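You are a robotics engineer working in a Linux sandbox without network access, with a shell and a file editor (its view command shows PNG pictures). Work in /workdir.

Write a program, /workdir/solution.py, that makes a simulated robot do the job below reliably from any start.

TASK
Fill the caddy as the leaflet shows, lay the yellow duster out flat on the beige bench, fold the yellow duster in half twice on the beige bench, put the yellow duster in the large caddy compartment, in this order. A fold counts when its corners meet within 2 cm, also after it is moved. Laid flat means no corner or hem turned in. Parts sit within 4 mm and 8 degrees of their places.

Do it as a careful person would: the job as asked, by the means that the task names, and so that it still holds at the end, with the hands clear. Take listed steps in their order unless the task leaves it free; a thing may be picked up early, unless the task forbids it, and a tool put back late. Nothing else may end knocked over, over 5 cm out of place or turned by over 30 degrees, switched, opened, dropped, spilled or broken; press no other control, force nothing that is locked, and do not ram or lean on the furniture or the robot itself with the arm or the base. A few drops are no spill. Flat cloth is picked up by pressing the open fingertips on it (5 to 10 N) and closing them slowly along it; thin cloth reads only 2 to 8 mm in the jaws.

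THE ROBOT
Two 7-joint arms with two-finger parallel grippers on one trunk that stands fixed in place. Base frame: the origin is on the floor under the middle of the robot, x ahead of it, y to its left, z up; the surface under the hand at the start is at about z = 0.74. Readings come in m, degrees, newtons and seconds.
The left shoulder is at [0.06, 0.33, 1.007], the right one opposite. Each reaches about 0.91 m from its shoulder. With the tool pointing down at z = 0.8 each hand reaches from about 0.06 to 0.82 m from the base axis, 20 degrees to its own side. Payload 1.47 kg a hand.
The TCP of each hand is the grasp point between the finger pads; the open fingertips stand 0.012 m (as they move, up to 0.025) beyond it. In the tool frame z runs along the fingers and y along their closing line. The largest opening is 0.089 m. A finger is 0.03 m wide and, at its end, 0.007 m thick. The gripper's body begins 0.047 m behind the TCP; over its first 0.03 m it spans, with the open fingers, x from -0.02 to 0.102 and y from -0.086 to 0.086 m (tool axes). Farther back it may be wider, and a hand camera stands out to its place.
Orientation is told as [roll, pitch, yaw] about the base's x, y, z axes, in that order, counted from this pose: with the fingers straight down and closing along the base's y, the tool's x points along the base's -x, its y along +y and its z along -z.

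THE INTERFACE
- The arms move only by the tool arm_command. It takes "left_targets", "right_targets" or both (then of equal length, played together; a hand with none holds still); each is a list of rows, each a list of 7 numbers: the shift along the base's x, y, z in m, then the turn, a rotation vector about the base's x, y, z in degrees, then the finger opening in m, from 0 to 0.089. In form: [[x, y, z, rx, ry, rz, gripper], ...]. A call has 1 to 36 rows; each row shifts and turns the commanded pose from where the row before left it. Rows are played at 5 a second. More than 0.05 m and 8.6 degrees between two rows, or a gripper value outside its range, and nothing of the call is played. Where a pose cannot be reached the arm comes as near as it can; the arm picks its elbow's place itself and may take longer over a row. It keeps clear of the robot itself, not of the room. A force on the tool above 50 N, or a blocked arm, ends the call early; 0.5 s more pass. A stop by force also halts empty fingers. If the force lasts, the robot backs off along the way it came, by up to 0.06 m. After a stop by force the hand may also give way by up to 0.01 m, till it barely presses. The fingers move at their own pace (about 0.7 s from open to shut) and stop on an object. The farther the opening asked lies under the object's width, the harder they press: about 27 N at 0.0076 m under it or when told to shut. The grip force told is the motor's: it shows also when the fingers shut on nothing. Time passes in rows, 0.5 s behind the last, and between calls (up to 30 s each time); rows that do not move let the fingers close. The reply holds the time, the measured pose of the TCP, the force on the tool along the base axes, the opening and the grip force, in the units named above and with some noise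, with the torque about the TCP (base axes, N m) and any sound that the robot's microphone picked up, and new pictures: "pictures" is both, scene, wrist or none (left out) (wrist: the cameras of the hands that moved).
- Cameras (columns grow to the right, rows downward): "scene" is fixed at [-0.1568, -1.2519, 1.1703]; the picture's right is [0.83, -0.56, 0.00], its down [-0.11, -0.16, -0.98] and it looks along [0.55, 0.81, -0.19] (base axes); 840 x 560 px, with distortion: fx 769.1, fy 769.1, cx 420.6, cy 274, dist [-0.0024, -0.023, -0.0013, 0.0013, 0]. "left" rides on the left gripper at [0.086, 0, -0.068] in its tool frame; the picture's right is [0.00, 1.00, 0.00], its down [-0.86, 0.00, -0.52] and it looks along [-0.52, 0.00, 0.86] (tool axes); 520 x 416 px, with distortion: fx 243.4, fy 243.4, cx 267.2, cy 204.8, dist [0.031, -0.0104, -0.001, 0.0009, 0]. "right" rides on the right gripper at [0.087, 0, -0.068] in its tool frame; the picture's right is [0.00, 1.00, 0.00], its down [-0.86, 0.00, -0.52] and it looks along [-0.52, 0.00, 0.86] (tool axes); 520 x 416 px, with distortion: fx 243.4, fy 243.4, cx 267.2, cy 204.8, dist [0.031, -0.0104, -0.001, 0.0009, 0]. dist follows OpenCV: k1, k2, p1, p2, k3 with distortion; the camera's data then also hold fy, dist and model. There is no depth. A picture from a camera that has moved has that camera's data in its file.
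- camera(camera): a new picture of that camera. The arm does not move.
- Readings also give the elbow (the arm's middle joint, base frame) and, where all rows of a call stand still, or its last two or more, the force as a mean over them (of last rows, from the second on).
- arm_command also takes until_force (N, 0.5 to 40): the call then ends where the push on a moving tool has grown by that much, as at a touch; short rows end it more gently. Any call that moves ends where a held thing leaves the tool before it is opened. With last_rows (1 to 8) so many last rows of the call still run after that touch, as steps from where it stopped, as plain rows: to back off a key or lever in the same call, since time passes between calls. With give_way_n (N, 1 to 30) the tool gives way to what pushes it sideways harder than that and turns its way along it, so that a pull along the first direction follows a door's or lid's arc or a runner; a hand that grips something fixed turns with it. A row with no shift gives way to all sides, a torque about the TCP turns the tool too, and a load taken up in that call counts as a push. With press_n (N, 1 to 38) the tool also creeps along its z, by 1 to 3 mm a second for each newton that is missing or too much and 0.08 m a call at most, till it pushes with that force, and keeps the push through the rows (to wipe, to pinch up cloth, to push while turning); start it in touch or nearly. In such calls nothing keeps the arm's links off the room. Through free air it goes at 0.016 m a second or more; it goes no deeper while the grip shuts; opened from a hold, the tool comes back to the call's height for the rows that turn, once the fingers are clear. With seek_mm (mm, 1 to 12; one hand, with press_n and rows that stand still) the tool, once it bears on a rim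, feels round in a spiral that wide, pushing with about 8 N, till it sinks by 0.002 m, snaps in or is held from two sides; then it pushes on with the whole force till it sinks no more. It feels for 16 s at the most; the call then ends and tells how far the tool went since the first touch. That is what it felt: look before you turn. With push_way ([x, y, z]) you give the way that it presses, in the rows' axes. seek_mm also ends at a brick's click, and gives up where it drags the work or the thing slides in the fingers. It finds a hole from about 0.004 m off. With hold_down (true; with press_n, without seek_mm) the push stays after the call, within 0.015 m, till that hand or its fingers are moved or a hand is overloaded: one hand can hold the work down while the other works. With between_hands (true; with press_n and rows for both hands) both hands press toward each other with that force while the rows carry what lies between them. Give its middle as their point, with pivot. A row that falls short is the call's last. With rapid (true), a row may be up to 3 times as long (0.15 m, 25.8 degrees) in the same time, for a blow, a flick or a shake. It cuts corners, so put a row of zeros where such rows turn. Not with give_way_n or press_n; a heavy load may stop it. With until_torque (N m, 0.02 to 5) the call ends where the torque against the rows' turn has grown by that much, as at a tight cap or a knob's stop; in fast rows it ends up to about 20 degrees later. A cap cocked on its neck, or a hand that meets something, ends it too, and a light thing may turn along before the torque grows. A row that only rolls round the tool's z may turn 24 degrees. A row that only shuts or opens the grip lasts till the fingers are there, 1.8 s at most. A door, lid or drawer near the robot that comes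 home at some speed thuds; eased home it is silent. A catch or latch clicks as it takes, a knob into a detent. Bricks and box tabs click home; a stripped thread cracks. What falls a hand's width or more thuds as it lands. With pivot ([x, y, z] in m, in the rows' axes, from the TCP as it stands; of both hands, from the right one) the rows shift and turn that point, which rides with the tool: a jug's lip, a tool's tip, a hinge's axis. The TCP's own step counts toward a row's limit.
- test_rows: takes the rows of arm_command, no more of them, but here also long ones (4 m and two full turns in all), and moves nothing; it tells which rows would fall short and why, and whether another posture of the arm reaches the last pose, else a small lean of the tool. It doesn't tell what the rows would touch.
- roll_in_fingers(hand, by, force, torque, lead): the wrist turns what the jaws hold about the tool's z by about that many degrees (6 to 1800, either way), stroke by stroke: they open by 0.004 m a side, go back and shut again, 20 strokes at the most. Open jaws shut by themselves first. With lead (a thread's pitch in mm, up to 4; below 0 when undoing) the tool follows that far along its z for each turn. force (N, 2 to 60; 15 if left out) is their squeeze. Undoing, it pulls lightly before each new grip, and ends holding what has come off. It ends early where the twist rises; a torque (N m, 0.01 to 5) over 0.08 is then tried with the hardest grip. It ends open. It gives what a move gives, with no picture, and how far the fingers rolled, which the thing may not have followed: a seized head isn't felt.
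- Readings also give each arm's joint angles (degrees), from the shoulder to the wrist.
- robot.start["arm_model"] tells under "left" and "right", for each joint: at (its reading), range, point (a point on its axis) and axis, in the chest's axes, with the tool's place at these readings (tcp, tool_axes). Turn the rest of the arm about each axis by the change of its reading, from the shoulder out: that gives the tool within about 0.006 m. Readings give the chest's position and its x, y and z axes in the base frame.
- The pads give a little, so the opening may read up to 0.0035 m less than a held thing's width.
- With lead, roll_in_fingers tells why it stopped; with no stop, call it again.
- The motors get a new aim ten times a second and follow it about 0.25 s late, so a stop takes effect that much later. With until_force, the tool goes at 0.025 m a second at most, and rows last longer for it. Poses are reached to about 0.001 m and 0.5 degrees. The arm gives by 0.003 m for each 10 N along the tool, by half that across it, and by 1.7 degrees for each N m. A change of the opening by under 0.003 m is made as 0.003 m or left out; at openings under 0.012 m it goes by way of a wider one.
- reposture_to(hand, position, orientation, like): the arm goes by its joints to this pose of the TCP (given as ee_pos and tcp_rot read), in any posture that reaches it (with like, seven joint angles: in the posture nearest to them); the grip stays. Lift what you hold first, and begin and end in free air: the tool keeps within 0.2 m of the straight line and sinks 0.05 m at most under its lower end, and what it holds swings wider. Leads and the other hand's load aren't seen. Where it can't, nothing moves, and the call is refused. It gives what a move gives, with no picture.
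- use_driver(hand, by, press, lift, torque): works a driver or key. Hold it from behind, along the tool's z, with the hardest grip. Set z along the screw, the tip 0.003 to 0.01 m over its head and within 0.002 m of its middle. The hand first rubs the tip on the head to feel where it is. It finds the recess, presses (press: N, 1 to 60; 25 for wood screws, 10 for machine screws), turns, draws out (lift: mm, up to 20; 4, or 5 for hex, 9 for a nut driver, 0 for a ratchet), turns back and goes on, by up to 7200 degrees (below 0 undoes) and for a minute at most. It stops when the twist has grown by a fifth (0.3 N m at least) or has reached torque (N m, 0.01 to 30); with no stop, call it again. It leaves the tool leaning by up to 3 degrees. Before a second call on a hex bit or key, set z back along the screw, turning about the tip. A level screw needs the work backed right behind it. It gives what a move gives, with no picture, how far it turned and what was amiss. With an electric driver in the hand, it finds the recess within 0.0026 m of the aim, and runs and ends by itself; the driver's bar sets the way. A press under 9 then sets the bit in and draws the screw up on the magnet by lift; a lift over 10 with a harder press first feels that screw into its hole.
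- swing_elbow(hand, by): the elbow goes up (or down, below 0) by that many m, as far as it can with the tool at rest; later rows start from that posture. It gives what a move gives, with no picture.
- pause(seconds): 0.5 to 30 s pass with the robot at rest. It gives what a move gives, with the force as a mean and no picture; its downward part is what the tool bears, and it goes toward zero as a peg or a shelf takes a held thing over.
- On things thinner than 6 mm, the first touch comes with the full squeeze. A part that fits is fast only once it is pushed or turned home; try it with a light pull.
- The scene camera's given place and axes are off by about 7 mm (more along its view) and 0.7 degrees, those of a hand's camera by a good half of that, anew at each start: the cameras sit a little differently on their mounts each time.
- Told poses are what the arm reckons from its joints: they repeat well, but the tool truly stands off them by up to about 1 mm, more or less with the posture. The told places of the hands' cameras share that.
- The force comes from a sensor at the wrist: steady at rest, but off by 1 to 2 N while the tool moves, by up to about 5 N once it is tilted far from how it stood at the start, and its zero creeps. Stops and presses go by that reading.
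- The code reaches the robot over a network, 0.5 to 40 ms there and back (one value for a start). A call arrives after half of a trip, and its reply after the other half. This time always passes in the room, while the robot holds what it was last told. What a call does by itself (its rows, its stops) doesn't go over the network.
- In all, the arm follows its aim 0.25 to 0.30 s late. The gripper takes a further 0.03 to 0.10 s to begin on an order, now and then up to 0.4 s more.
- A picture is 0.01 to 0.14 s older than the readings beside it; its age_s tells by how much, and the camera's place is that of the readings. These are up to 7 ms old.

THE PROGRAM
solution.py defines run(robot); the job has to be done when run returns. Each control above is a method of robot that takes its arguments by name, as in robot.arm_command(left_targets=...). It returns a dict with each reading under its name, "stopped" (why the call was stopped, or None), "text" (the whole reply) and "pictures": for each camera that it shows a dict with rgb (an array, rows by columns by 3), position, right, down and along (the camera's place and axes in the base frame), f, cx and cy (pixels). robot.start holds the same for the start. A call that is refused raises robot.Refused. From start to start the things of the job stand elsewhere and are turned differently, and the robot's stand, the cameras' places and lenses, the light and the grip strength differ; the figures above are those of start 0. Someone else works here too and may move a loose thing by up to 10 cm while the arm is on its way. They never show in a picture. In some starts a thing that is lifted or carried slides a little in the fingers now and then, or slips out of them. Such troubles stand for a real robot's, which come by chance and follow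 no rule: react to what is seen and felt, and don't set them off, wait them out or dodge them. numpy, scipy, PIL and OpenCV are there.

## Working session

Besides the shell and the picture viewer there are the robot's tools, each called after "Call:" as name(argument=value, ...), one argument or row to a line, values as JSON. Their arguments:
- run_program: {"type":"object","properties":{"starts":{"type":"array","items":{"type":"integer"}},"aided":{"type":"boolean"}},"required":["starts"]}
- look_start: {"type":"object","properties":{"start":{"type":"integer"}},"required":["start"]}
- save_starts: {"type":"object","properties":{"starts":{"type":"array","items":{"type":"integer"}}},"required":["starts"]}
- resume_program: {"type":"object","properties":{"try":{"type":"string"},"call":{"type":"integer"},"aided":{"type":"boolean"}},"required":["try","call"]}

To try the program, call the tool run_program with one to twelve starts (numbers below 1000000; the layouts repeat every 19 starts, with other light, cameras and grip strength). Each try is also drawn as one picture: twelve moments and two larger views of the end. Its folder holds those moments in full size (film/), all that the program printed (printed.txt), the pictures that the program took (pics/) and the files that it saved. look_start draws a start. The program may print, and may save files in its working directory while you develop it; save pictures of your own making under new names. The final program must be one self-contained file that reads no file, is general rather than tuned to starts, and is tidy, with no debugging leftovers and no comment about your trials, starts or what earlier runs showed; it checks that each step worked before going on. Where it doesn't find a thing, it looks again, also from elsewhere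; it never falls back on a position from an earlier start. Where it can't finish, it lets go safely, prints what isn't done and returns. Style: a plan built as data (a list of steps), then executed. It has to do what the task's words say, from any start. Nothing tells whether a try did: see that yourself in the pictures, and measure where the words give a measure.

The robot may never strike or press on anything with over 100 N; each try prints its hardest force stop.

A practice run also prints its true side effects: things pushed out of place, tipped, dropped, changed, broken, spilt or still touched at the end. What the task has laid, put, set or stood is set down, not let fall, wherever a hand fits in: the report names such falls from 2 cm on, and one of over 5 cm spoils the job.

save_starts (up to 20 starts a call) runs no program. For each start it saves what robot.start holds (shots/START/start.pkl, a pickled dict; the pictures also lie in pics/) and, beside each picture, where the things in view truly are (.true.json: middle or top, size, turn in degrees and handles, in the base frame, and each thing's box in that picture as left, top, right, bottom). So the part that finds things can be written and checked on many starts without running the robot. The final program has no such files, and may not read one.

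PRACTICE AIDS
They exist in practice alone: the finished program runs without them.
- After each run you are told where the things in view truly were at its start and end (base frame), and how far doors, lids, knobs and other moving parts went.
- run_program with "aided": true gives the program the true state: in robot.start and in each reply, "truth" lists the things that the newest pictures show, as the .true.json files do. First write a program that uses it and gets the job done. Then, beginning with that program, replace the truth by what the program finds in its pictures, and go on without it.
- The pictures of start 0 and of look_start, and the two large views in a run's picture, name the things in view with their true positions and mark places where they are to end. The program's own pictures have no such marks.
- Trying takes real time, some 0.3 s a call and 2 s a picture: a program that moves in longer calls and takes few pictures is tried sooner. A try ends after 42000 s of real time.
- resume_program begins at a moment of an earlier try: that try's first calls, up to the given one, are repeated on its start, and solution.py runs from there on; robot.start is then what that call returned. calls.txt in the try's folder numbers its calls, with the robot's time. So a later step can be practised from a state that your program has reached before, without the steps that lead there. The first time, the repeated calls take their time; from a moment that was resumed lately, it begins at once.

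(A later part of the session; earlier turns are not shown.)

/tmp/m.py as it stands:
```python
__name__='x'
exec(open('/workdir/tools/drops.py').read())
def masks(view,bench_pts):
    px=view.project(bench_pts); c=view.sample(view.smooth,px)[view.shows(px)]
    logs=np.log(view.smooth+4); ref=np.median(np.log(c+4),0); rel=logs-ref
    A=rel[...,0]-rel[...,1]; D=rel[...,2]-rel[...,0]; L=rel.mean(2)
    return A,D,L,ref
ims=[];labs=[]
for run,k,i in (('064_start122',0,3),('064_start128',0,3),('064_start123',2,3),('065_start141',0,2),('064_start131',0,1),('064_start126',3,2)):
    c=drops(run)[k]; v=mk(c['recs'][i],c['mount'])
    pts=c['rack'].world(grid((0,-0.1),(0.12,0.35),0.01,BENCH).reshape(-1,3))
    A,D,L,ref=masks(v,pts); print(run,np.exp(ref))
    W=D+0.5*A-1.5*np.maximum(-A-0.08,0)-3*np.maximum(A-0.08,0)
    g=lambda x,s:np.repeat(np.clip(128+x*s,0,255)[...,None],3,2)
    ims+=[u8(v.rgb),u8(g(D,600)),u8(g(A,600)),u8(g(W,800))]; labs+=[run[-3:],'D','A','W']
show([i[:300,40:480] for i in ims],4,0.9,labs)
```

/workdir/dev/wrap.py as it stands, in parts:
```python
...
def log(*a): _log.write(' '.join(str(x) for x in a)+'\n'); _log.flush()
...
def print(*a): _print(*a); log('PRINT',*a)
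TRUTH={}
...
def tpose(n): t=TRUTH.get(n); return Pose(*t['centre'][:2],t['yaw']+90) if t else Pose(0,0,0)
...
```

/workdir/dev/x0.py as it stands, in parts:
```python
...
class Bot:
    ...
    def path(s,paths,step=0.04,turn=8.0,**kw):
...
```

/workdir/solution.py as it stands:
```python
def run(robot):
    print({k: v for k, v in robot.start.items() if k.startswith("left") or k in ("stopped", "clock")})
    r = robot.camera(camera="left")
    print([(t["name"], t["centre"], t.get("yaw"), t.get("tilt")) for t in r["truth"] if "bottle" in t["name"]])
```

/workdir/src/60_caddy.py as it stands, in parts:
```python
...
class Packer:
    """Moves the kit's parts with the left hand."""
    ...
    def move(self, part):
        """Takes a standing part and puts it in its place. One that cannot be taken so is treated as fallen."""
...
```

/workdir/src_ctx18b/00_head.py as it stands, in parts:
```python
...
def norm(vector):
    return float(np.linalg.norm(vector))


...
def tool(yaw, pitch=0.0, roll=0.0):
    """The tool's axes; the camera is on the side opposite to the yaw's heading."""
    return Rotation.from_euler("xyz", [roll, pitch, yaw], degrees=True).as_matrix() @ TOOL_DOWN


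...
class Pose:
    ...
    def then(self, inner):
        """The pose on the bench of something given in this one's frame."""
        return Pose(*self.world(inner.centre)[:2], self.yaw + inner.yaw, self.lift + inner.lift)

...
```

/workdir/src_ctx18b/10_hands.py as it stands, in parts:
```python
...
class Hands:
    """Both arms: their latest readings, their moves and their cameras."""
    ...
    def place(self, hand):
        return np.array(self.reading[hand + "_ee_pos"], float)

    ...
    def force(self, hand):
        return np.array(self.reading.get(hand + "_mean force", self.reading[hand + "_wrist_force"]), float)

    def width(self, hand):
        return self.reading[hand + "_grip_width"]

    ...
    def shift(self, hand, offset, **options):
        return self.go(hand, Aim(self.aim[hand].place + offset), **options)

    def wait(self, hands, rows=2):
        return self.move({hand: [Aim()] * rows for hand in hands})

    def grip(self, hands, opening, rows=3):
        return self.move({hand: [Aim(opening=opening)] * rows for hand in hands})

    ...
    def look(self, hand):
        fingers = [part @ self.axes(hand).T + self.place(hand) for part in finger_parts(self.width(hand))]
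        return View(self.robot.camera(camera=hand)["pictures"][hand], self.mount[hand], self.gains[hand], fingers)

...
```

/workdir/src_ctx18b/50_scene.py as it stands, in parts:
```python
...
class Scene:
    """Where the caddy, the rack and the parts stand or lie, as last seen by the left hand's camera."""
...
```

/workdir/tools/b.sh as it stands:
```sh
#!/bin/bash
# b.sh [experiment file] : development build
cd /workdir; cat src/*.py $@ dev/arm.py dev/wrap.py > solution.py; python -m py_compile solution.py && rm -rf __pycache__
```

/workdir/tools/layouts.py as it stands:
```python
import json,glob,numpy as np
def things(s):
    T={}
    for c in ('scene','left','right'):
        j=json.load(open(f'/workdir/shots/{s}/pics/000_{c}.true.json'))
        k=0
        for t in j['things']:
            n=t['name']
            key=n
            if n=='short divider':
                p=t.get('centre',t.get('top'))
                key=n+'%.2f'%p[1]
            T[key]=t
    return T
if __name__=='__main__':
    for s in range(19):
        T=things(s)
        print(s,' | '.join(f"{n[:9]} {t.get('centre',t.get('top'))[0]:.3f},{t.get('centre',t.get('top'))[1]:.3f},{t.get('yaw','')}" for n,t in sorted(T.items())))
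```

Call:
resume_program(
  try="105_start584",
  call=274,
  aided=true,
)

```text
start 584: the program ran to its end; ended at 391 s after 1 calls; force stops 0; side effects: none; picture: runs/112_start584/film.png
truly, at the start (base frame, m): caddy middle [0.52, 0.46, 0.765], turned -90.0 degrees; long divider middle [0.344, 0.46, 0.765], turned -90.0 degrees; short divider middle [0.379, 0.526, 0.765], turned -90.0 degrees; short divider middle [0.379, 0.394, 0.765], turned -90.0 degrees; glass spray bottle middle [0.273, 0.223, 0.816], turned -165.0 degrees; cream cleaner bottle middle [0.338, 0.665, 0.811], turned -159.0 degrees; pink sponge middle [0.282, 0.423, 0.77], turned 104.0 degrees; yellow duster middle [0.482, 0.012, 0.755], its own corners [[0.55, 0.06, 0.743], [0.588, -0.022, 0.741], [0.362, -0.095, 0.744], [0.442, 0.159, 0.741]], 44% lying open; beige bench top [0.53, -0.23, 0.74], turned -90.0 degrees; large caddy compartment top [0.52, 0.514, 0.743], turned -90.0 degrees; leaflet middle [0.734, 0.46, 0.873], turned -90.0 degrees
truly, at the end (base frame, m): caddy middle [0.52, 0.461, 0.765], turned -90.0 degrees; long divider middle [0.52, 0.415, 0.766], turned 180.0 degrees; short divider middle [0.486, 0.359, 0.766], turned -90.0 degrees; short divider middle [0.554, 0.36, 0.766], turned -90.0 degrees; glass spray bottle middle [0.578, 0.389, 0.82], turned -89.0 degrees; cream cleaner bottle middle [0.52, 0.361, 0.815], turned -94.0 degrees; pink sponge middle [0.452, 0.361, 0.774], turned -90.0 degrees; yellow duster middle [0.482, 0.012, 0.755], its own corners [[0.55, 0.06, 0.743], [0.588, -0.022, 0.741], [0.362, -0.095, 0.744], [0.442, 0.159, 0.741]], 44% lying open; beige bench top [0.53, -0.23, 0.74], turned -90.0 degrees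; large caddy compartment top [0.52, 0.515, 0.743], turned -90.0 degrees; leaflet middle [0.734, 0.46, 0.873], turned -90.0 degrees
{'stopped': None, 'clock': 390.5, 'left_ee_pos': [0.5877, 0.3597, 1.0039], 'left_tcp_rot': [0.1, -0.3, -164.9], 'left_wrist_force': [0.1, 0.3, -0.1], 'left_torque': [-0.04, 0.0, 0.01], 'left_grip_width': 0.0889, 'left_grip_force': 0.0, 'left_joint angles': [-3.1, 10.4, -0.2, 98.1, 0.2, 71.8, 11.8], 'left_elbow': [0.1641, 0.3359, 1.286], "left joints allow a turn about the tool's z of": [190.0, -160.0]}
[('glass spray bottle', [0.578, 0.389, 0.82], -89.0, 0), ('cream cleaner bottle', [0.52, 0.361, 0.815], -94.0, 0)]
```

Call:
resume_program(
  try="105_start584",
  call=273,
  aided=true,
)

```text
start 584: the program ran to its end; ended at 389 s after 1 calls; force stops 0; side effects: none; picture: runs/113_start584/film.png
truly, at the start (base frame, m): caddy middle [0.52, 0.46, 0.765], turned -90.0 degrees; long divider middle [0.344, 0.46, 0.765], turned -90.0 degrees; short divider middle [0.379, 0.526, 0.765], turned -90.0 degrees; short divider middle [0.379, 0.394, 0.765], turned -90.0 degrees; glass spray bottle middle [0.273, 0.223, 0.816], turned -165.0 degrees; cream cleaner bottle middle [0.338, 0.665, 0.811], turned -159.0 degrees; pink sponge middle [0.282, 0.423, 0.77], turned 104.0 degrees; yellow duster middle [0.482, 0.012, 0.755], its own corners [[0.55, 0.06, 0.743], [0.588, -0.022, 0.741], [0.362, -0.095, 0.744], [0.442, 0.159, 0.741]], 44% lying open; beige bench top [0.53, -0.23, 0.74], turned -90.0 degrees; large caddy compartment top [0.52, 0.514, 0.743], turned -90.0 degrees; leaflet middle [0.734, 0.46, 0.873], turned -90.0 degrees
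truly, at the end (base frame, m): caddy middle [0.52, 0.461, 0.765], turned -90.0 degrees; long divider middle [0.52, 0.415, 0.766], turned 180.0 degrees; short divider middle [0.486, 0.359, 0.766], turned -90.0 degrees; short divider middle [0.554, 0.36, 0.766], turned -90.0 degrees; glass spray bottle middle [0.578, 0.389, 0.82], turned -89.0 degrees; cream cleaner bottle middle [0.52, 0.361, 0.815], turned -94.0 degrees; pink sponge middle [0.452, 0.361, 0.774], turned -90.0 degrees; yellow duster middle [0.482, 0.012, 0.755], its own corners [[0.55, 0.06, 0.743], [0.588, -0.022, 0.741], [0.362, -0.095, 0.744], [0.442, 0.159, 0.741]], 44% lying open; beige bench top [0.53, -0.23, 0.74], turned -90.0 degrees; large caddy compartment top [0.52, 0.515, 0.743], turned -90.0 degrees; leaflet middle [0.734, 0.46, 0.873], turned -90.0 degrees
{'stopped': None, 'clock': 388.8, 'left_ee_pos': [0.5867, 0.3596, 0.9263], 'left_tcp_rot': [0.0, 0.0, -164.9], 'left_wrist_force': [0.1, -0.1, -0.4], 'left_torque': [0.02, 0.01, 0.0], 'left_grip_width': 0.0377, 'left_grip_force': 0.0, 'left_joint angles': [-3.1, 13.0, -0.1, 107.6, 0.0, 59.4, 11.9], 'left_elbow': [0.1771, 0.3359, 1.281], "left joints allow a turn about the tool's z of": [190.0, -170.0]}
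[('glass spray bottle', [0.578, 0.389, 0.82], -89.0, 0), ('cream cleaner bottle', [0.52, 0.361, 0.815], -94.0, 0)]
```

Call:
resume_program(
  try="105_start584",
  call=272,
  aided=true,
)

```text
start 584: the program ran to its end; ended at 388 s after 1 calls; force stops 0; side effects: kit spray is still touched; picture: runs/114_start584/film.png
truly, at the start (base frame, m): caddy middle [0.52, 0.46, 0.765], turned -90.0 degrees; long divider middle [0.344, 0.46, 0.765], turned -90.0 degrees; short divider middle [0.379, 0.526, 0.765], turned -90.0 degrees; short divider middle [0.379, 0.394, 0.765], turned -90.0 degrees; glass spray bottle middle [0.273, 0.223, 0.816], turned -165.0 degrees; cream cleaner bottle middle [0.338, 0.665, 0.811], turned -159.0 degrees; pink sponge middle [0.282, 0.423, 0.77], turned 104.0 degrees; yellow duster middle [0.482, 0.012, 0.755], its own corners [[0.55, 0.06, 0.743], [0.588, -0.022, 0.741], [0.362, -0.095, 0.744], [0.442, 0.159, 0.741]], 44% lying open; beige bench top [0.53, -0.23, 0.74], turned -90.0 degrees; large caddy compartment top [0.52, 0.514, 0.743], turned -90.0 degrees; leaflet middle [0.734, 0.46, 0.873], turned -90.0 degrees
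truly, at the end (base frame, m): caddy middle [0.52, 0.461, 0.765], turned -90.0 degrees; long divider middle [0.52, 0.415, 0.766], turned 180.0 degrees; short divider middle [0.486, 0.359, 0.766], turned -90.0 degrees; short divider middle [0.554, 0.36, 0.766], turned -90.0 degrees; glass spray bottle middle [0.586, 0.367, 0.821], turned -90.0 degrees; cream cleaner bottle middle [0.52, 0.361, 0.815], turned -94.0 degrees; pink sponge middle [0.452, 0.361, 0.774], turned -90.0 degrees; yellow duster middle [0.482, 0.012, 0.755], its own corners [[0.55, 0.06, 0.743], [0.588, -0.022, 0.741], [0.362, -0.095, 0.744], [0.442, 0.159, 0.741]], 44% lying open; beige bench top [0.53, -0.23, 0.74], turned -90.0 degrees; large caddy compartment top [0.52, 0.515, 0.743], turned -90.0 degrees; leaflet middle [0.734, 0.46, 0.873], turned -90.0 degrees
{'stopped': None, 'clock': 387.8, 'left_ee_pos': [0.587, 0.3599, 0.886], 'left_tcp_rot': [0.0, 0.0, -164.9], 'left_wrist_force': [0.1, 0.3, 0.0], 'left_mean force': [-0.01, 0.3, -0.44], 'left_torque': [-0.01, 0.01, 0.01], 'left_grip_width': 0.0377, 'left_grip_force': 0.2, 'left_joint angles': [-3.1, 15.9, -0.1, 110.7, 0.0, 53.5, 11.8], 'left_elbow': [0.19, 0.3371, 1.2742], "left joints allow a turn about the tool's z of": [190.0, -170.0]}
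[('glass spray bottle', [0.586, 0.367, 0.821], -90.0, 2), ('cream cleaner bottle', [0.52, 0.361, 0.815], -94.0, 0)]
```

```bash
cd /workdir && cat > dev/o.py <<'EOF'
def run(robot):
    H=Hands(robot); S=Scene(H); P=Packer(H,S); H.walls=vec(0.83,0.74)
    rng=np.random.default_rng(1)
    axes=H.axes(LEFT); H.aim[LEFT].opening=0.0
    for k in range(48):
        v=k%4; name='glass spray bottle' if k<24 else 'cream cleaner bottle'; part=SPRAYER if k<24 else CLEANER
        z=0.886 if k<24 else 0.883
        if k:
            c=np.array(TRUTH[name]['centre']); home=tpose('caddy').then(part.home).centre; off=at(rng.normal(size=2)*0.001,0)
            H.go(LEFT,Aim(at(c+off,z+0.05),axes,0.05),Aim(),Aim(at(c+off,z)),step=0.02); H.grip([LEFT],0.0,4)
            H.go(LEFT,Aim(at(c+off,z+0.02)),Aim(at(home+off,z+0.02)),step=0.01)
            H.go(LEFT,*[Aim(at(home+off,z+h)) for h in np.arange(0.016,-0.006,-0.0015)],until_force=2.0)
        f=H.force(LEFT)[2]; w=H.width(LEFT); p0=H.place(LEFT)-(off if k else 0)
        if v==1: H.wait([LEFT],3)
        if v==2: H.grip([LEFT],w+0.0035,5)
        if v==3: H.move({LEFT:[Aim()]*5},press_n=3)
        H.grip([LEFT],0.038); H.shift(LEFT,UP*0.04,step=0.02); H.go(LEFT,Aim(H.aim[LEFT].place+UP*0.04,None,OPEN)); H.look(LEFT)
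        t=TRUTH[name]; log('REL',name[:5],v,f,np.round((np.array(t['centre'])-p0)[:2]*1000,1),t['yaw'],t['tilt'])
        if t['tilt']>5: break
EOF
tools/b.sh dev/o.py
```

```text
(no output)
```

Call:
resume_program(
  try="105_start584",
  call=271,
  aided=true,
)

```text
start 584: the program ran to its end; ended at 1006 s after 416 calls; force stops 0; side effects: none; picture: runs/115_start584/film.png
truly, at the start (base frame, m): caddy middle [0.52, 0.46, 0.765], turned -90.0 degrees; long divider middle [0.344, 0.46, 0.765], turned -90.0 degrees; short divider middle [0.379, 0.526, 0.765], turned -90.0 degrees; short divider middle [0.379, 0.394, 0.765], turned -90.0 degrees; glass spray bottle middle [0.273, 0.223, 0.816], turned -165.0 degrees; cream cleaner bottle middle [0.338, 0.665, 0.811], turned -159.0 degrees; pink sponge middle [0.282, 0.423, 0.77], turned 104.0 degrees; yellow duster middle [0.482, 0.012, 0.755], its own corners [[0.55, 0.06, 0.743], [0.588, -0.022, 0.741], [0.362, -0.095, 0.744], [0.442, 0.159, 0.741]], 44% lying open; beige bench top [0.53, -0.23, 0.74], turned -90.0 degrees; large caddy compartment top [0.52, 0.514, 0.743], turned -90.0 degrees; leaflet middle [0.734, 0.46, 0.873], turned -90.0 degrees
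truly, at the end (base frame, m): caddy middle [0.52, 0.461, 0.765], turned -90.0 degrees; long divider middle [0.52, 0.414, 0.766], turned 180.0 degrees; short divider middle [0.486, 0.359, 0.766], turned -90.0 degrees; short divider middle [0.553, 0.36, 0.766], turned -90.0 degrees; glass spray bottle middle [0.588, 0.361, 0.82], turned -85.0 degrees; cream cleaner bottle middle [0.52, 0.36, 0.815], turned -100.0 degrees; pink sponge middle [0.452, 0.361, 0.774], turned -90.0 degrees; yellow duster middle [0.482, 0.012, 0.755], its own corners [[0.55, 0.06, 0.743], [0.588, -0.022, 0.741], [0.362, -0.095, 0.744], [0.442, 0.159, 0.741]], 44% lying open; beige bench top [0.53, -0.23, 0.74], turned -90.0 degrees; large caddy compartment top [0.52, 0.515, 0.743], turned -90.0 degrees; leaflet middle [0.734, 0.46, 0.873], turned -90.0 degrees
```

```bash
cd /workdir && grep REL runs/115_start584/log.txt | sort -s -k3,3n | cut -c5- | tr '\n' ';'
```

```text
glass 0 -1.3 [-8.  29.1] -89.0 0;glass 0 -1.9 [0.8 0.4] -89.0 0;glass 0 -0.1 [-0.1 -1. ] -89.0 0;glass 0 -2.0 [-0.3  0.9] -89.0 0;glass 0 -1.6 [ 1.2 -2.7] -89.0 0;glass 0 0.0 [0.3 0. ] -86.0 0;cream 0 -2.0 [  4.1 -19.7] -95.0 0;cream 0 -1.8 [ 1.2 -2.1] -96.0 0;cream 0 -2.5 [-0.3 -0. ] -97.0 0;cream 0 -2.4 [-0.1 -1.4] -98.0 0;cream 0 -2.1 [-0.2  0.4] -99.0 0;cream 0 -2.2 [0.1 0.5] -100.0 0;glass 1 0.2 [  2.7 -10.4] -88.0 0;glass 1 -0.4 [-0.7 -0. ] -89.0 0;glass 1 -0.3 [ 0.9 -1.2] -89.0 0;glass 1 -0.3 [ 0.8 -2.6] -89.0 0;glass 1 -1.7 [  3.9 -10.8] -86.0 0;glass 1 -0.1 [ 1.  -5.4] -85.0 0;cream 1 -1.8 [0.2 0.1] -95.0 0;cream 1 -1.9 [ 1.  -1.2] -96.0 0;cream 1 -2.2 [0.9 0. ] -97.0 0;cream 1 -2.1 [-0.2 -0. ] -98.0 0;cream 1 -2.4 [ 0.4 -0.2] -99.0 0;cream 1 -2.3 [ 0.  -0.9] -100.0 0;glass 2 -1.8 [  5.  -14.9] -87.0 0;glass 2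 -0.6 [  5.7 -21.6] -89.0 0;glass 2 -0.2 [-0.8  0. ] -89.0 0;glass 2 -1.8 [0.1 1. ] -88.0 0;glass 2 -1.9 [  5.6 -15.8] -86.0 0;glass 2 0.1 [ 1.4 -4. ] -85.0 0;cream 2 -2.3 [-0.8 -0.1] -96.0 0;cream 2 -2.2 [0.1 0.6] -96.0 0;cream 2 -2.2 [-1.4  0.2] -97.0 0;cream 2 -2.0 [-0.1 -0.6] -99.0 0;cream 2 -2.2 [0.5 0.3] -100.0 0;cream 2 -2.4 [0.1 0.9] -101.0 0;glass 3 -0.2 [  5.5 -21. ] -89.0 0;glass 3 -0.1 [-0.   0.9] -89.0 0;glass 3 -0.1 [-0.9 -0.2] -89.0 0;glass 3 -0.1 [-0.1 -1.2] -89.0 0;glass 3 -0.1 [ 0.5 -1.6] -86.0 0;glass 3 0.0 [0.1 0.5] -85.0 0;cream 3 -1.8 [-0.4 -0.3] -96.0 0;cream 3 -2.4 [ 0.7 -0.1] -96.0 0;cream 3 -2.4 [0.8 0.2] -98.0 0;cream 3 -2.4 [0.9 0.3] -99.0 0;cream 3 -2.1 [-0.6 -0.4] -100.0 0;cream 3 -2.2 [-0.1 -0.4] -100.0 0;
```

```bash
cd /workdir && cat > dev/o.py <<'EOF'
def run(robot):
    H=Hands(robot); S=Scene(H); P=Packer(H,S); H.walls=vec(0.83,0.74)
    rng=np.random.default_rng(2)
    axes=H.axes(LEFT); H.aim[LEFT].opening=0.0
    for k in range(73):
        v=k%6; name='glass spray bottle'; part=SPRAYER
        z=0.886+0.004*(v==4)
        if k:
            axes=tool(195 if v!=5 else 180)
            c=np.array(TRUTH[name]['centre']); home=tpose('caddy').then(part.home).centre; off=at(rng.normal(size=2)*0.001,0)
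            H.go(LEFT,Aim(at(c+off,z+0.05),axes,0.05),Aim(),Aim(at(c+off,z)),step=0.02); H.grip([LEFT],0.0,4)
            H.go(LEFT,Aim(at(c+off,z+0.02)),Aim(at(home+off,z+0.02)),step=0.01)
            if v==1: H.go(LEFT,Aim(at(home+off,z+0.0015)),step=0.004)
            else: H.go(LEFT,*[Aim(at(home+off,z+h)) for h in np.arange(0.016,-0.006,-0.0015)],until_force=2.0)
        w=H.width(LEFT); p0=H.place(LEFT)-(off if k else 0)
        if v==2: H.shift(LEFT,-UP*0.002); H.wait([LEFT],2)
        if v==3: H.grip([LEFT],w-0.003,3); H.grip([LEFT],w+0.0003,3)
        f=H.force(LEFT)[2]; H.look(LEFT); t0=TRUTH[name]['tilt']; dz=H.place(LEFT)[2]-z
        H.grip([LEFT],0.06 if v==0 else 0.038); H.shift(LEFT,UP*0.04,step=0.02); H.go(LEFT,Aim(H.aim[LEFT].place+UP*0.04,None,OPEN)); H.look(LEFT)
        t=TRUTH[name]; log('REL',v,round(f,1),round(dz*1000,1),t0,'->',round(((np.array(t['centre'])-p0)@axes)[1]*1000))
        if t['tilt']>5: break
EOF
tools/b.sh dev/o.py
```

```text
(no output)
```

Call:
resume_program(
  try="105_start584",
  call=271,
  aided=true,
)

```text
start 584: the program ran to its end; ended at 983 s after 469 calls; force stops 0; side effects: none; picture: runs/116_start584/film.png
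truly, at the start (base frame, m): caddy middle [0.52, 0.46, 0.765], turned -90.0 degrees; long divider middle [0.344, 0.46, 0.765], turned -90.0 degrees; short divider middle [0.379, 0.526, 0.765], turned -90.0 degrees; short divider middle [0.379, 0.394, 0.765], turned -90.0 degrees; glass spray bottle middle [0.273, 0.223, 0.816], turned -165.0 degrees; cream cleaner bottle middle [0.338, 0.665, 0.811], turned -159.0 degrees; pink sponge middle [0.282, 0.423, 0.77], turned 104.0 degrees; yellow duster middle [0.482, 0.012, 0.755], its own corners [[0.55, 0.06, 0.743], [0.588, -0.022, 0.741], [0.362, -0.095, 0.744], [0.442, 0.159, 0.741]], 44% lying open; beige bench top [0.53, -0.23, 0.74], turned -90.0 degrees; large caddy compartment top [0.52, 0.514, 0.743], turned -90.0 degrees; leaflet middle [0.734, 0.46, 0.873], turned -90.0 degrees
truly, at the end (base frame, m): caddy middle [0.52, 0.46, 0.765], turned -90.0 degrees; long divider middle [0.52, 0.414, 0.766], turned 180.0 degrees; short divider middle [0.486, 0.359, 0.766], turned -90.0 degrees; short divider middle [0.554, 0.359, 0.766], turned -90.0 degrees; glass spray bottle middle [0.598, 0.386, 0.799], turned -74.0 degrees; cream cleaner bottle middle [0.52, 0.361, 0.815], turned -94.0 degrees; pink sponge middle [0.452, 0.361, 0.774], turned -90.0 degrees; yellow duster middle [0.482, 0.012, 0.755], its own corners [[0.55, 0.06, 0.743], [0.588, -0.022, 0.741], [0.362, -0.095, 0.744], [0.442, 0.159, 0.741]], 44% lying open; beige bench top [0.53, -0.23, 0.74], turned -90.0 degrees; large caddy compartment top [0.52, 0.514, 0.743], turned -90.0 degrees; leaflet middle [0.734, 0.46, 0.873], turned -90.0 degrees
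```

```bash
cd /workdir && for v in 0 1 2 3 4 5; do grep "REL $v" runs/116_start584/log.txt | cut -c7- | tr '\n' ';'; echo; done
```

```text
-1.3 0.0 1 -> -12;-1.6 -0.4 0 -> 13;-0.4 0.0 1 -> 28;-1.5 -0.2 0 -> 9;0.1 0.0 1 -> 4;-0.5 0.0 0 -> 0;-2.0 0.1 0 -> 11;-2.2 0.2 0 -> -1;-2.2 0.2 0 -> -23;
-1.7 1.1 0 -> 18;-1.6 1.3 0 -> 14;-1.6 1.7 0 -> 18;-1.8 0.6 0 -> 23;-1.8 1.8 1 -> 17;-1.8 1.0 0 -> 27;-2.2 0.9 0 -> 25;-2.1 0.5 0 -> 23;
2.5 -0.1 1 -> 3;2.1 0.8 0 -> 0;2.6 -0.5 1 -> 2;2.6 0.1 0 -> 0;2.4 -0.5 1 -> 1;1.9 -0.8 0 -> 1;1.8 -0.4 0 -> 2;2.1 0.1 0 -> 0;
-0.1 0.4 0 -> 0;-0.1 -0.4 2 -> 4;-0.2 0.7 0 -> 0;-0.4 0.3 3 -> 5;-0.4 -1.0 1 -> 0;-0.6 0.1 0 -> 1;-0.3 -0.7 1 -> 0;-0.4 0.3 0 -> 0;
-1.8 -0.3 1 -> 0;-1.7 0.3 1 -> 0;0.0 -0.2 0 -> 0;-1.7 -0.1 0 -> 0;-2.0 0.3 1 -> 0;-0.2 -0.2 0 -> 0;-2.1 0.1 0 -> 0;-0.5 -0.5 0 -> 0;
-2.0 0.9 0 -> 0;-0.2 0.0 0 -> -27;0.0 0.0 0 -> -1;0.0 0.0 1 -> 26;-0.2 -0.5 0 -> 0;-0.4 0.0 0 -> 1;-0.8 0.0 0 -> -1;-0.6 0.3 0 -> -1;
```

```bash
cd /workdir && cat > dev/o.py <<'EOF'
def run(robot):
    H=Hands(robot); S=Scene(H); P=Packer(H,S); H.walls=vec(0.83,0.74)
    rng=np.random.default_rng(3)
    H.aim[LEFT].opening=0.0
    H.shift(LEFT,-UP*0.002); H.grip([LEFT],0.038); H.shift(LEFT,UP*0.08,step=0.02); H.look(LEFT)
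    for (name,part,z0,dzs),_,mode in product((('cream cleaner bottle',CLEANER,0.882,(0,0.002,0.004)),('glass spray bottle',SPRAYER,0.885,(0.003,0.005,0.007))),range(6),('drop','norm','press')):
      for dz in dzs:
        z=z0+dz; axes=tool(rng.choice([165,180,195]))
        c=np.array(TRUTH[name]['centre']); home=tpose('caddy').then(part.home).centre; off=at(rng.normal(size=2)*0.001,0)
        H.go(LEFT,Aim(at(c+off,0.94),axes,0.05),Aim(),Aim(at(c+off,z)),step=0.02); H.grip([LEFT],0.0,4)
        H.go(LEFT,Aim(at(c+off,z+0.02)),Aim(at(home+off,z+0.02)),step=0.01)
        if mode=='drop': H.go(LEFT,Aim(at(home+off,z+0.0015)),step=0.004)
        else: H.go(LEFT,*[Aim(at(home+off,z+h)) for h in np.arange(0.016,-0.006,-0.0015)],until_force=2.0)
        w=H.width(LEFT); p0=H.place(LEFT)-off
        if mode=='press': H.shift(LEFT,-UP*0.0015)
        f=H.force(LEFT)[2]
        H.grip([LEFT],0.038); H.shift(LEFT,UP*0.04,step=0.02); H.go(LEFT,Aim(H.aim[LEFT].place+UP*0.04,None,OPEN)); H.look(LEFT)
        t=TRUTH[name]; log('REL',name[:5],mode,dz,'|',round(f,1),round(w*1000,1),'>',round(norm((np.array(t['centre'])-p0)[:2])*1000))
        if t['tilt']>5: return
EOF
tools/b.sh dev/o.py
```

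```text
(no output)
```

Call:
resume_program(
  try="105_start584",
  call=271,
  aided=true,
)

```text
start 584: the program ran to its end; ended at 1629 s after 904 calls; force stops 0; side effects: none; picture: runs/117_start584/film.png
truly, at the start (base frame, m): caddy middle [0.52, 0.46, 0.765], turned -90.0 degrees; long divider middle [0.344, 0.46, 0.765], turned -90.0 degrees; short divider middle [0.379, 0.526, 0.765], turned -90.0 degrees; short divider middle [0.379, 0.394, 0.765], turned -90.0 degrees; glass spray bottle middle [0.273, 0.223, 0.816], turned -165.0 degrees; cream cleaner bottle middle [0.338, 0.665, 0.811], turned -159.0 degrees; pink sponge middle [0.282, 0.423, 0.77], turned 104.0 degrees; yellow duster middle [0.482, 0.012, 0.755], its own corners [[0.55, 0.06, 0.743], [0.588, -0.022, 0.741], [0.362, -0.095, 0.744], [0.442, 0.159, 0.741]], 44% lying open; beige bench top [0.53, -0.23, 0.74], turned -90.0 degrees; large caddy compartment top [0.52, 0.514, 0.743], turned -90.0 degrees; leaflet middle [0.734, 0.46, 0.873], turned -90.0 degrees
truly, at the end (base frame, m): caddy middle [0.52, 0.461, 0.765], turned -90.0 degrees; long divider middle [0.52, 0.415, 0.766], turned 180.0 degrees; short divider middle [0.486, 0.359, 0.766], turned -90.0 degrees; short divider middle [0.554, 0.36, 0.766], turned -90.0 degrees; glass spray bottle middle [0.589, 0.361, 0.82], turned -88.0 degrees; cream cleaner bottle middle [0.52, 0.361, 0.815], turned -100.0 degrees; pink sponge middle [0.452, 0.361, 0.774], turned -90.0 degrees; yellow duster middle [0.482, 0.012, 0.755], its own corners [[0.55, 0.06, 0.743], [0.588, -0.022, 0.741], [0.362, -0.095, 0.744], [0.442, 0.159, 0.741]], 44% lying open; beige bench top [0.53, -0.23, 0.74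], turned -90.0 degrees; large caddy compartment top [0.52, 0.515, 0.743], turned -90.0 degrees; leaflet middle [0.734, 0.46, 0.873], turned -90.0 degrees
```

```bash
cd /workdir && grep "REL" runs/117_start584/log.txt | awk -F'|' '{a[$1]=a[$1] ";" $2} END{for(k in a) print k a[k]}' | sort
```

```text
REL cream drop 0 ; -2.0 26.8 > 6; -2.0 26.5 > 1; -1.7 26.8 > 27; -1.9 26.8 > 1; -2.2 26.8 > 0; -2.0 26.8 > 1
REL cream drop 0.002 ; -1.9 26.8 > 2; -2.0 26.8 > 0; -1.8 26.8 > 1; -2.3 26.8 > 1; -2.4 26.8 > 1; -2.1 26.8 > 1
REL cream drop 0.004 ; -2.0 26.8 > 1; -1.8 26.5 > 1; -1.7 26.5 > 1; -2.3 26.8 > 1; -2.0 26.8 > 0; -2.0 26.8 > 1
REL cream norm 0 ; -2.0 26.8 > 0; -1.8 26.8 > 0; -1.8 26.8 > 1; -2.2 26.8 > 1; -2.4 26.8 > 1; -2.2 26.8 > 23
REL cream norm 0.002 ; -1.9 26.8 > 1; -2.0 26.8 > 1; -1.9 26.8 > 1; -2.0 26.8 > 1; -2.2 26.8 > 0; -2.3 26.8 > 1
REL cream norm 0.004 ; -1.9 26.8 > 1; -1.8 26.5 > 1; -1.8 26.8 > 1; -1.9 26.5 > 1; -2.2 26.8 > 1; -2.1 26.8 > 1
REL cream press 0 ; 0.7 26.8 > 1; 0.9 26.8 > 1; 0.7 26.8 > 0; 0.6 26.8 > 0; 0.7 26.8 > 1; 0.4 26.5 > 1
REL cream press 0.002 ; 1.8 26.8 > 1; 0.8 26.8 > 1; 1.7 26.8 > 1; 0.6 26.8 > 1; 0.6 26.8 > 1; 0.7 26.8 > 1
REL cream press 0.004 ; 1.2 26.8 > 1; 1.2 26.8 > 1; 0.9 26.5 > 1; 1.4 26.5 > 1; 1.3 26.8 > 2; 0.7 26.5 > 0
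REL glass drop 0.003 ; -2.0 26.0 > 1; -2.0 26.0 > 1; -2.1 26.0 > 1; -2.2 26.0 > 0; -1.9 25.2 > 0; -2.0 26.0 > 0
REL glass drop 0.005 ; -2.0 25.5 > 1; -1.9 26.0 > 1; -2.3 25.5 > 1; -1.8 26.0 > 0; -1.8 26.0 > 0; -2.0 26.0 > 0
REL glass drop 0.007 ; -2.1 25.5 > 1; -2.0 25.5 > 1; -1.9 25.5 > 0; -1.9 25.5 > 1; -2.0 25.5 > 0; -1.8 25.5 > 0
REL glass norm 0.003 ; -0.2 26.0 > 1; -0.3 26.0 > 0; -1.9 26.0 > 1; -1.7 26.0 > 1; -0.6 25.2 > 0; -0.5 25.5 > 1
REL glass norm 0.005 ; -0.4 25.5 > 1; 0.0 25.5 > 1; -0.5 25.5 > 1; -0.4 26.0 > 2; -0.5 26.0 > 1; -1.8 26.0 > 0
REL glass norm 0.007 ; -0.5 25.5 > 1; -0.1 25.5 > 0; -1.9 25.5 > 0; -0.4 25.5 > 0; -1.8 25.5 > 0; -0.3 25.5 > 1
REL glass press 0.003 ; 1.6 26.0 > 0; 1.9 26.0 > 1; 1.2 26.0 > 1; 2.1 26.0 > 1; 1.9 26.0 > 1; 1.9 25.5 > 0
REL glass press 0.005 ; 1.5 25.5 > 1; 1.2 24.7 > 1; 1.9 25.5 > 1; 0.8 26.0 > 0; 2.0 26.0 > 1; 1.3 25.5 > 0
REL glass press 0.007 ; 0.6 25.5 > 0; 2.2 24.7 > 0; 2.2 25.5 > 0; 0.9 25.5 > 1; 1.4 25.5 > 1; 0.7 25.5 > 1
```

```bash
cd /workdir && for r in 082 083 085 090 091 093; do echo "run $r drops: $(cat runs/${r}_*/log.txt | grep -c '^DROP')"; for d in runs/${r}_*; do grep -E '^(DROP|FAILED)' $d/log.txt | grep -B1 FAILED | grep -v '^--' | cut -c1-130 | sed "s/^/  $(basename $d | cut -c10-) /"; done; done; python - <<'EOF'
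import sys; sys.path.insert(0,'/workdir/tools')
from layouts import things
for s in range(19):
    t=things(s); t={x['name']:x for x in t} if isinstance(t,list) else t
    b=t['beige bench']; c=b.get('centre') or b.get('top'); e=c[0]-0.3
    print(s,round(e,3),t['caddy']['centre'][:2],[(round((t[n]['centre'][0]-e)*1000),round((t[n]['centre'][1]-t['long divider']['centre'][1])*1000)) for n in('glass spray bottle','cream cleaner bottle','pink sponge')])
EOF
```

```text
run 082 drops: 0
run 083 drops: 0
run 085 drops: 0
run 090 drops: 0
run 091 drops: 0
run 093 drops: 0
0 0.38 [0.663, 0.255] [(38, 45), (165, 202), (34, -146)]
1 0.23 [0.52, 0.41] [(37, -62), (125, 190), (63, 65)]
2 0.38 [0.67, 0.46] [(46, -155), (54, 157), (44, 11)]
3 0.28 [0.561, 0.49] [(53, -149), (59, 208), (51, 6)]
4 0.33 [0.615, 0.353] [(40, 155), (61, 22), (45, -223)]
5 0.43 [0.708, 0.44] [(47, -193), (33, 125), (55, -86)]
6 0.23 [0.516, 0.277] [(36, -245), (36, -24), (72, 205)]
7 0.38 [0.65, 0.412] [(8, -228), (49, -48), (45, 109)]
8 0.43 [0.72, 0.41] [(64, -160), (34, -87), (38, -2)]
9 0.28 [0.562, 0.346] [(38, -216), (121, 201), (64, -65)]
10 0.43 [0.712, 0.426] [(43, -90), (92, 198), (46, 5)]
11 0.33 [0.62, 0.41] [(57, -100), (118, 181), (66, 11)]
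12 0.38 [0.67, 0.36] [(212, 212), (40, 179), (44, -176)]
13 0.28 [0.57, 0.46] [(52, -116), (58, 157), (53, -35)]
14 0.23 [0.52, 0.46] [(43, -237), (108, 205), (52, -37)]
15 0.33 [0.62, 0.41] [(63, -133), (122, 190), (45, 43)]
16 0.23 [0.52, 0.51] [(41, -258), (48, 158), (144, 193)]
17 0.23 [0.513, 0.381] [(60, -160), (52, 95), (64, -54)]
18 0.38 [0.66, 0.4] [(40, -20), (122, 223), (46, 101)]
```

```bash
cd /workdir && for r in $(grep -l '^DROP' runs/*/log.txt | cut -c6-8 | uniq); do echo "run $r drops: $(cat runs/${r}_*/log.txt | grep -c '^DROP')"; for d in runs/${r}_*; do grep -E '^(DROP|FAILED)' $d/log.txt | grep -B1 FAILED | grep -v '^--' | cut -c1-130 | sed "s/^/  $(basename $d | cut -c10-) /"; done; done | tail -40; echo; cat runs/*/log.txt | grep -E '^DROP (glass|cream)' | cut -c6- | sed 's/ spray//; s/ cleaner//' | sort -k2,2n | tr '\n' ';' | tr -d ' []()' | cut -c1-2500
```

```text
run 064 drops: 45
run 065 drops: 19
run 066 drops: 12
  150 DROP sponge 0.71 [([-66, -99, 34], -90.0, 0)]
  150 FAILED sponge Trouble('the sponge cannot be reached') 
  151 DROP near short divider 0.66 [([-34, -98, 37], 92.0, 12), ([35, -101, 26], -88.0, 0)]
  151 FAILED near short divider Trouble('the near short divider is not in its place') 
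  152 DROP far short divider 0.22 [([-134, 71, 25], -90.0, 1), ([-131, -62, 25], -90.0, 10)]
  152 FAILED far short divider Trouble('the far short divider is not in its place') 
  155 DROP far short divider 0.54 [([-131, 39, 25], -90.0, 1), ([4, -98, 5], -87.0, 90)]
  155 FAILED far short divider Trouble('the far short divider is not in its place') 
run 067 drops: 22
  153 DROP long divider 0.36 [([-117, -17, 18], -90.0, 37)]
  153 FAILED long divider Trouble('the long divider lies where it cannot be taken') 
  155 DROP far short divider 0.54 [([-131, 39, 25], -90.0, 1), ([0, -101, 5], -88.0, 90)]
  155 FAILED far short divider Trouble('the far short divider is not in its place') 
  156 DROP long divider 0.87 [([0, -45, 29], 1.0, 2)]
  156 FAILED long divider Trouble('the long divider is not in its place') 
  158 DROP far short divider 0.35 [([-136, 99, 25], -90.0, 1), ([3, -94, 5], -176.0, 90)]
  158 FAILED far short divider Trouble('the far short divider lies where it cannot be taken') 
  159 DROP far short divider 0.49 [([-120, 16, 25], -90.0, 1), ([29, -86, 5], 18.0, 90)]
  159 FAILED far short divider Trouble('the far short divider lies where it cannot be taken') 
  160 DROP near short divider 0.63 [([4, -96, 5], 90.0, 90), ([34, -102, 26], 90.0, 0)]
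  160 FAILED near short divider Trouble('the near short divider lies where it cannot be taken') 
run 072 drops: 15
  156 DROP near short divider 0.32 [([-108, 29, 22], -89.0, 7), ([35, -100, 26], -89.0, 0)]
  156 FAILED near short divider Trouble('the near short divider is not in its place') 
  159 DROP near short divider 0.22 [([-124, 10, 15], -88.0, 90), ([37, -103, 26], -88.0, 0)]
  159 FAILED near short divider Trouble('the near short divider is not in its place') 
  160 DROP near short divider 0.63 [([0, -105, 29], 102.0, 90), ([34, -100, 26], 90.0, 3)]
  160 FAILED near short divider Trouble('the near short divider lies where it cannot be taken') 
run 074 drops: 11
  155 DROP near short divider 0.38 [([-78, 63, 26], 77.0, 180), ([33, -100, 26], -88.0, 2)]
  155 FAILED near short divider Trouble('the near short divider lies where it cannot be taken') 
  156 DROP near short divider 0.32 [([-122, 32, 13], -89.0, 56), ([33, -100, 26], -89.0, 0)]
  156 FAILED near short divider Trouble('the near short divider lies where it cannot be taken') 
  159 DROP far short divider 0.49 [([-116, 16, 25], -90.0, 1), ([32, -96, 5], -8.0, 90)]
  159 FAILED far short divider Trouble('the far short divider lies where it cannot be taken') 
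  162 DROP long divider 0.4 [([-66, -33, 5], -91.0, 90)]
  162 FAILED long divider Trouble('the long divider lies where it cannot be taken') 

cream0.060.3380.6660.929;glass0.070.3920.2730.932;glass0.090.4760.3160.931;glass0.10.3880.1320.932;cream0.140.5230.6080.963;glass0.140.4190.3410.933;cream0.150.2810.4550.984;cream0.180.3350.6171.009;glass0.210.330.3491.03;cream0.260.4550.5941.059;cream0.270.480.320.999;glass0.270.3340.151.062;glass0.280.2940.0751.062;glass0.280.410.3111.062;cream0.320.3120.2620.968;glass0.350.3470.291.062;glass0.350.5740.2681.001;glass0.360.3650.2211.062;glass0.360.5150.320.972;cream0.390.5060.4421.059;cream0.40.5130.4851.059;glass0.40.3830.1060.972;cream0.420.3810.561.059;cream0.440.4750.4141.059;cream0.490.560.3141.059;glass0.50.5230.3630.972;glass0.510.6040.2490.972;glass0.530.6850.3060.971;glass0.55-40,-312,23,30.0,90;cream0.580.6270.4060.969;glass0.6179,-72,58,-108.0,62;cream0.70.5640.390.965;glass0.7367,-100,80,-89.0,0;cream0.770,-100,75,-85.0,0;cream0.770,-100,75,-87.0,0;cream0.810.6590.3060.944;cream0.840,-101,75,-88.0,0;cream0.860.6590.3130.939;cream0.870.7120.3410.937;
```

```bash
cd /workdir && for d in runs/08[4-9]_* runs/09[0-7]_* runs/104_* runs/110_*; do [ -f $d/log.txt ] && grep -A400 '^LOST' $d/log.txt | grep -E '^(LOST|STUDY|PRINT Could)' | awk -v r=$(basename $d | sed 's/_start/:/') '/^LOST/{printf "\n%s %s", r, $0; n=0; next} n++==0||/Could/{printf " => %s", $0}' | sed 's/ short divider//g; s/err.*tilt/tilt/; s/STUDY [a-z ]* at//' | cut -c1-190; done | grep -v '^$'
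```

```text
084:400 LOST far [0.498  0.3249 0.8858] 0.0 20.3 =>  [0.502 0.325 0.77 ] tilt 179/0
084:405 LOST far [0.3783 0.2447 0.8757] 0.0 23.2 =>  [0.374 0.245 0.767] tilt 179/10
084:407 LOST sponge [0.4666 0.4079 0.9215] 0.0136 0.1 =>  [0.469 0.407 0.769] tilt 0/0
084:409 LOST cream cleaner [0.5209 0.6074 0.9686] 0.0 16.3 =>  [0.521 0.605 0.813] tilt 2/0
084:409 LOST cream cleaner [0.5574 0.5763 0.9737] 0.0 17.2 =>  [0.55  0.586 0.812] tilt 2/0
087:429 LOST near [0.479  0.4762 0.8757] 0.0 20.3 =>  [0.475 0.477 0.767] tilt 1/10
087:433 LOST long divider [0.4437 0.3849 0.8823] 0.0 19.5 =>  [0.436 0.409 0.768] tilt 174/10
087:434 LOST long divider [0.5206 0.4639 0.8758] 0.0 19.6 =>  [0.508 0.451 0.773] tilt 93/92
087:436 LOST long divider [0.4937 0.4004 0.8818] 0.0 22.5 =>  [0.492 0.357 0.768] tilt 7/0
089:508 LOST far [0.5523 0.3598 0.9501] 0.0 23.0 =>  [0.578 0.359 0.745] tilt 98/90
089:511 LOST cream cleaner [0.2821 0.4555 0.9687] 0.0 20.3 =>  [0.334 0.538 0.764] tilt 93/90
089:515 LOST cream cleaner [0.4336 0.6176 0.9691] 0.0 13.9 =>  [0.463 0.679 0.764] tilt 91/90
089:517 LOST cream cleaner [0.3904 0.3819 0.9688] 0.0 15.8 =>  [0.391 0.376 0.812] tilt 2/0
089:519 LOST sponge [0.3848 0.4222 0.8973] 0.014 0.0 =>  [0.367 0.458 0.77 ] tilt 1/0
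089:520 LOST long divider [0.4925 0.3851 0.882 ] 0.0 23.2 =>  [0.485 0.358 0.768] tilt 173/10
090:522 LOST near [0.5024 0.32   0.8786] 0.0 19.0 =>  [0.52  0.348 0.747] tilt 86/90 => PRINT Could not put the near in its place: the near lies where it cannot be taken.
091:547 LOST long divider [0.4447 0.3962 0.8541] 0.0 22.8 =>  [0.511 0.417 0.762] tilt 173/0 => PRINT Could not put the long divider in its place: the long divider lies where it cannot be ta
091:548 LOST near [0.3782 0.5736 0.8423] 0.0 17.7 =>  [0.411 0.567 0.761] tilt 173/0 => PRINT Could not put the near in its place: the near lies where it cannot be taken.
091:549 LOST long divider [0.5241 0.3325 0.8272] 0.0 22.8 =>  [0.504 0.334 0.769] tilt 4/0
097:576 LOST near [0.4636 0.2397 0.881 ] 0.0 22.5 =>  [0.469 0.279 0.747] tilt 89/90
104:561 LOST cream cleaner [0.577  0.5613 0.9744] 0.0 22.2 =>  [0.563 0.575 0.812] tilt 2/0
110:586 LOST near [0.4365 0.5051 0.8754] 0.0 20.5 =>  [0.409 0.562 0.761] tilt 13/23 => PRINT Could not put the near in its place: the near lies where it cannot be taken.
110:589 LOST long divider [0.4194 0.042  1.0234] 0.0 19.7 =>  [0.556 0.248 0.761] tilt 173/90 => PRINT Could not put the long divider in its place: the long divider lies where it cannot be t
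```

```bash
cd /workdir && for d in 090_start522 091_start547 091_start548; do echo == $d; grep -v '^  #' runs/$d/log.txt | grep -A60 '^LOST' | grep -vE '^(caddy|follow (sponge|cream|glass))' | cut -c1-150 | head -16; done; cut -c1-160 dev/m.py | head -30
```

```text
== 090_start522
LOST near short divider [0.5024 0.32   0.8786] 0.0 19.0
PRINT Looking again: the near short divider is not in the hand.
LOCATE 231 1.0 [0.5208 0.3478 0.7458] 93
LOCATE 400 1.0 [0.5205 0.3476 0.7467] 86
STUDY near short divider at [0.52  0.348 0.747] err [ 0.5 -0.4  1.7] tilt 86/90
DRAG near short divider [0.0131 0.0292 0.    ] (29.999999999999996, array([-0.,  0.,  0.]))
REACH -0.0066 stopped in row 22 (left hand): the force on the tool changed by as much as was asked; the commanded pose now lies on the row's line, as 
LOCATE 181 1.0 [0.5312 0.3718 0.7459] 91
STUDY near short divider at [0.531 0.372 0.746] err [ 0.2 -0.2  0.9] tilt 91/90
RESCUE near short divider Jaws(width=0.044, approach=0.056, shut=0.0) [0.0265 0.0321 0.765 ] (170.44157283063655, array([ 2.4908, 14.7917,  0.    ])) 
REACH -0.0018 stopped in row 27 (left hand): the force on the tool changed by as much as was asked; the commanded pose now lies on the row's line, as 
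INHAND near short divider gripped [-0.8 -1.  -0.4] yaw 88 tilt 90 w 0.0439 24.0 BIG
LOAD near short divider -0.8 0.8
INHAND near short divider lifted [-1.3 -1.7 -0.9] yaw -155 tilt 90 w 0.0439 23.3 BIG
CUT 0.7 -1.7
INHAND near short divider handed [ 1.6  0.3 -1.8] yaw -180 tilt 134 w 0.0029 21.2 BIG
== 091_start547
LOST long divider [0.4447 0.3962 0.8541] 0.0 22.8
PRINT Looking again: the long divider is not in the hand.
LOCATE 51 0.84 [0.4432 0.3952 0.77  ] 3
LOCATE 105 0.77 [0.5111 0.4168 0.7617] 173
STUDY long divider at [0.511 0.417 0.762] err [67.1  5.8 -3.3] tilt 173/0
follow long divider 11 0.41 (517.8,413.5,-179.85) (73.8,2.4,179.85)
DRAG long divider [-0.008   0.0002  0.    ] (2.1189464154587649e-16, array([ -0.4024, -14.9946,   0.    ]))
REACH -0.0034 stopped in row 20 (left hand): the force on the tool changed by as much as was asked; the commanded pose now lies on the row's line, as 
LOCATE 48 0.77 [0.5128 0.4179 0.7616] 7
STUDY long divider at [0.513 0.418 0.762] err [68.8  6.9 -3.4] tilt 7/0
follow long divider 5 0.41 (518.7,417.5,179.59) (74.7,7.0,-179.59)
PRINT Could not put the long divider in its place: the long divider lies where it cannot be taken.
PRINT Not done: put the long divider in its place; put the far short divider in its place; put the near short divider in its place; put the sponge in 
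== 091_start548
LOST near short divider [0.3782 0.5736 0.8423] 0.0 17.7
PRINT Looking again: the near short divider is not in the hand.
LOCATE 26 0.8 [0.4111 0.555  0.7625] 7
LOCATE 65 0.88 [0.4111 0.5673 0.7614] 173
STUDY near short divider at [0.411 0.567 0.761] err [31.1 -8.7 -3.6] tilt 173/0
follow near short divider 11 0.61 (412.6,566.6,-179.73,z-3) (32.5,-9.6,179.73)
PRINT Could not put the near short divider in its place: the near short divider lies where it cannot be taken.
PRINT Not done: put the near short divider in its place; put the sponge in its place; put the cream cleaner in its place; put the glass spray in its p

def shove(H,S,dy,dx):
    c=S.caddy; y0=0.153+(-0.025 if dy>0 else 0.025); o=H.aim[LEFT].opening
    H.rise(LEFT,1.0); H.grip([LEFT],0.0)
    p=c.world((dx,y0,BENCH+0.055))
    dy=min(dy,S.rack.y+0.262-c.y-0.153-0.03)
    H.travel(LEFT,at(p,1.0),tool(180)); H.go(LEFT,Aim(p))
    H.shift(LEFT,vec(0,dy+np.sign(dy)*0.018,0),step=0.008); H.shift(LEFT,vec(0,-np.sign(dy)*0.01,0)); H.rise(LEFT,1.0); H.grip([LEFT],o)
    H.look(LEFT); print('SHOVED',c,tpose('caddy'))
def run(robot):
    H=Hands(robot); S=Scene(H); P=Packer(H,S); F=Folder(H,S)
    rng=np.random.default_rng(int(abs(H.place(LEFT)).sum()*1e4)+int(robot.start['pictures']['left']['f']*100))
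    when=int(rng.integers(0,10)); part_k=int(rng.integers(3,6)); cloth_k=int(rng.integers(0,7)); n={'take':0,'cloth':0,'see':0}
    def go(): shove(H,S,rng.choice([-1,-1,1])*rng.uniform(0.05,0.1),rng.uniform(-0.02,0.02))
    move,see=P.move,F.see
    choose=P.choose
    def choose2(part):
        k=n['take']; n['take']+=1
        if k==when: go()
        if k==part_k and part in LOOSE:
            d=heading(rng.uniform(0,360))*rng.uniform(0.01,0.1); S.where[part].x+=d[0]*0.4; S.where[part].y+=d[1]; print('FOOLED',part.name,np.round(d*1000))
        return choose(part)
    def see2():
        sheet=see(); k=n['see']; n['see']+=1
        if when>=6 and k==2*(when-6): go()
        if k==cloth_k:
            d=heading(rng.uniform(0,360))*rng.uniform(0.02,0.1); print('FOOLED cloth',k,np.round(d*1000))
            for a in ('points','outline','corners','centre'): setattr(sheet,a,getattr(sheet,a)+d)
            for v in sheet.views: v.picture={**v.picture,'position':v.picture['position']+d}
            F.centre=F.centre+d
```

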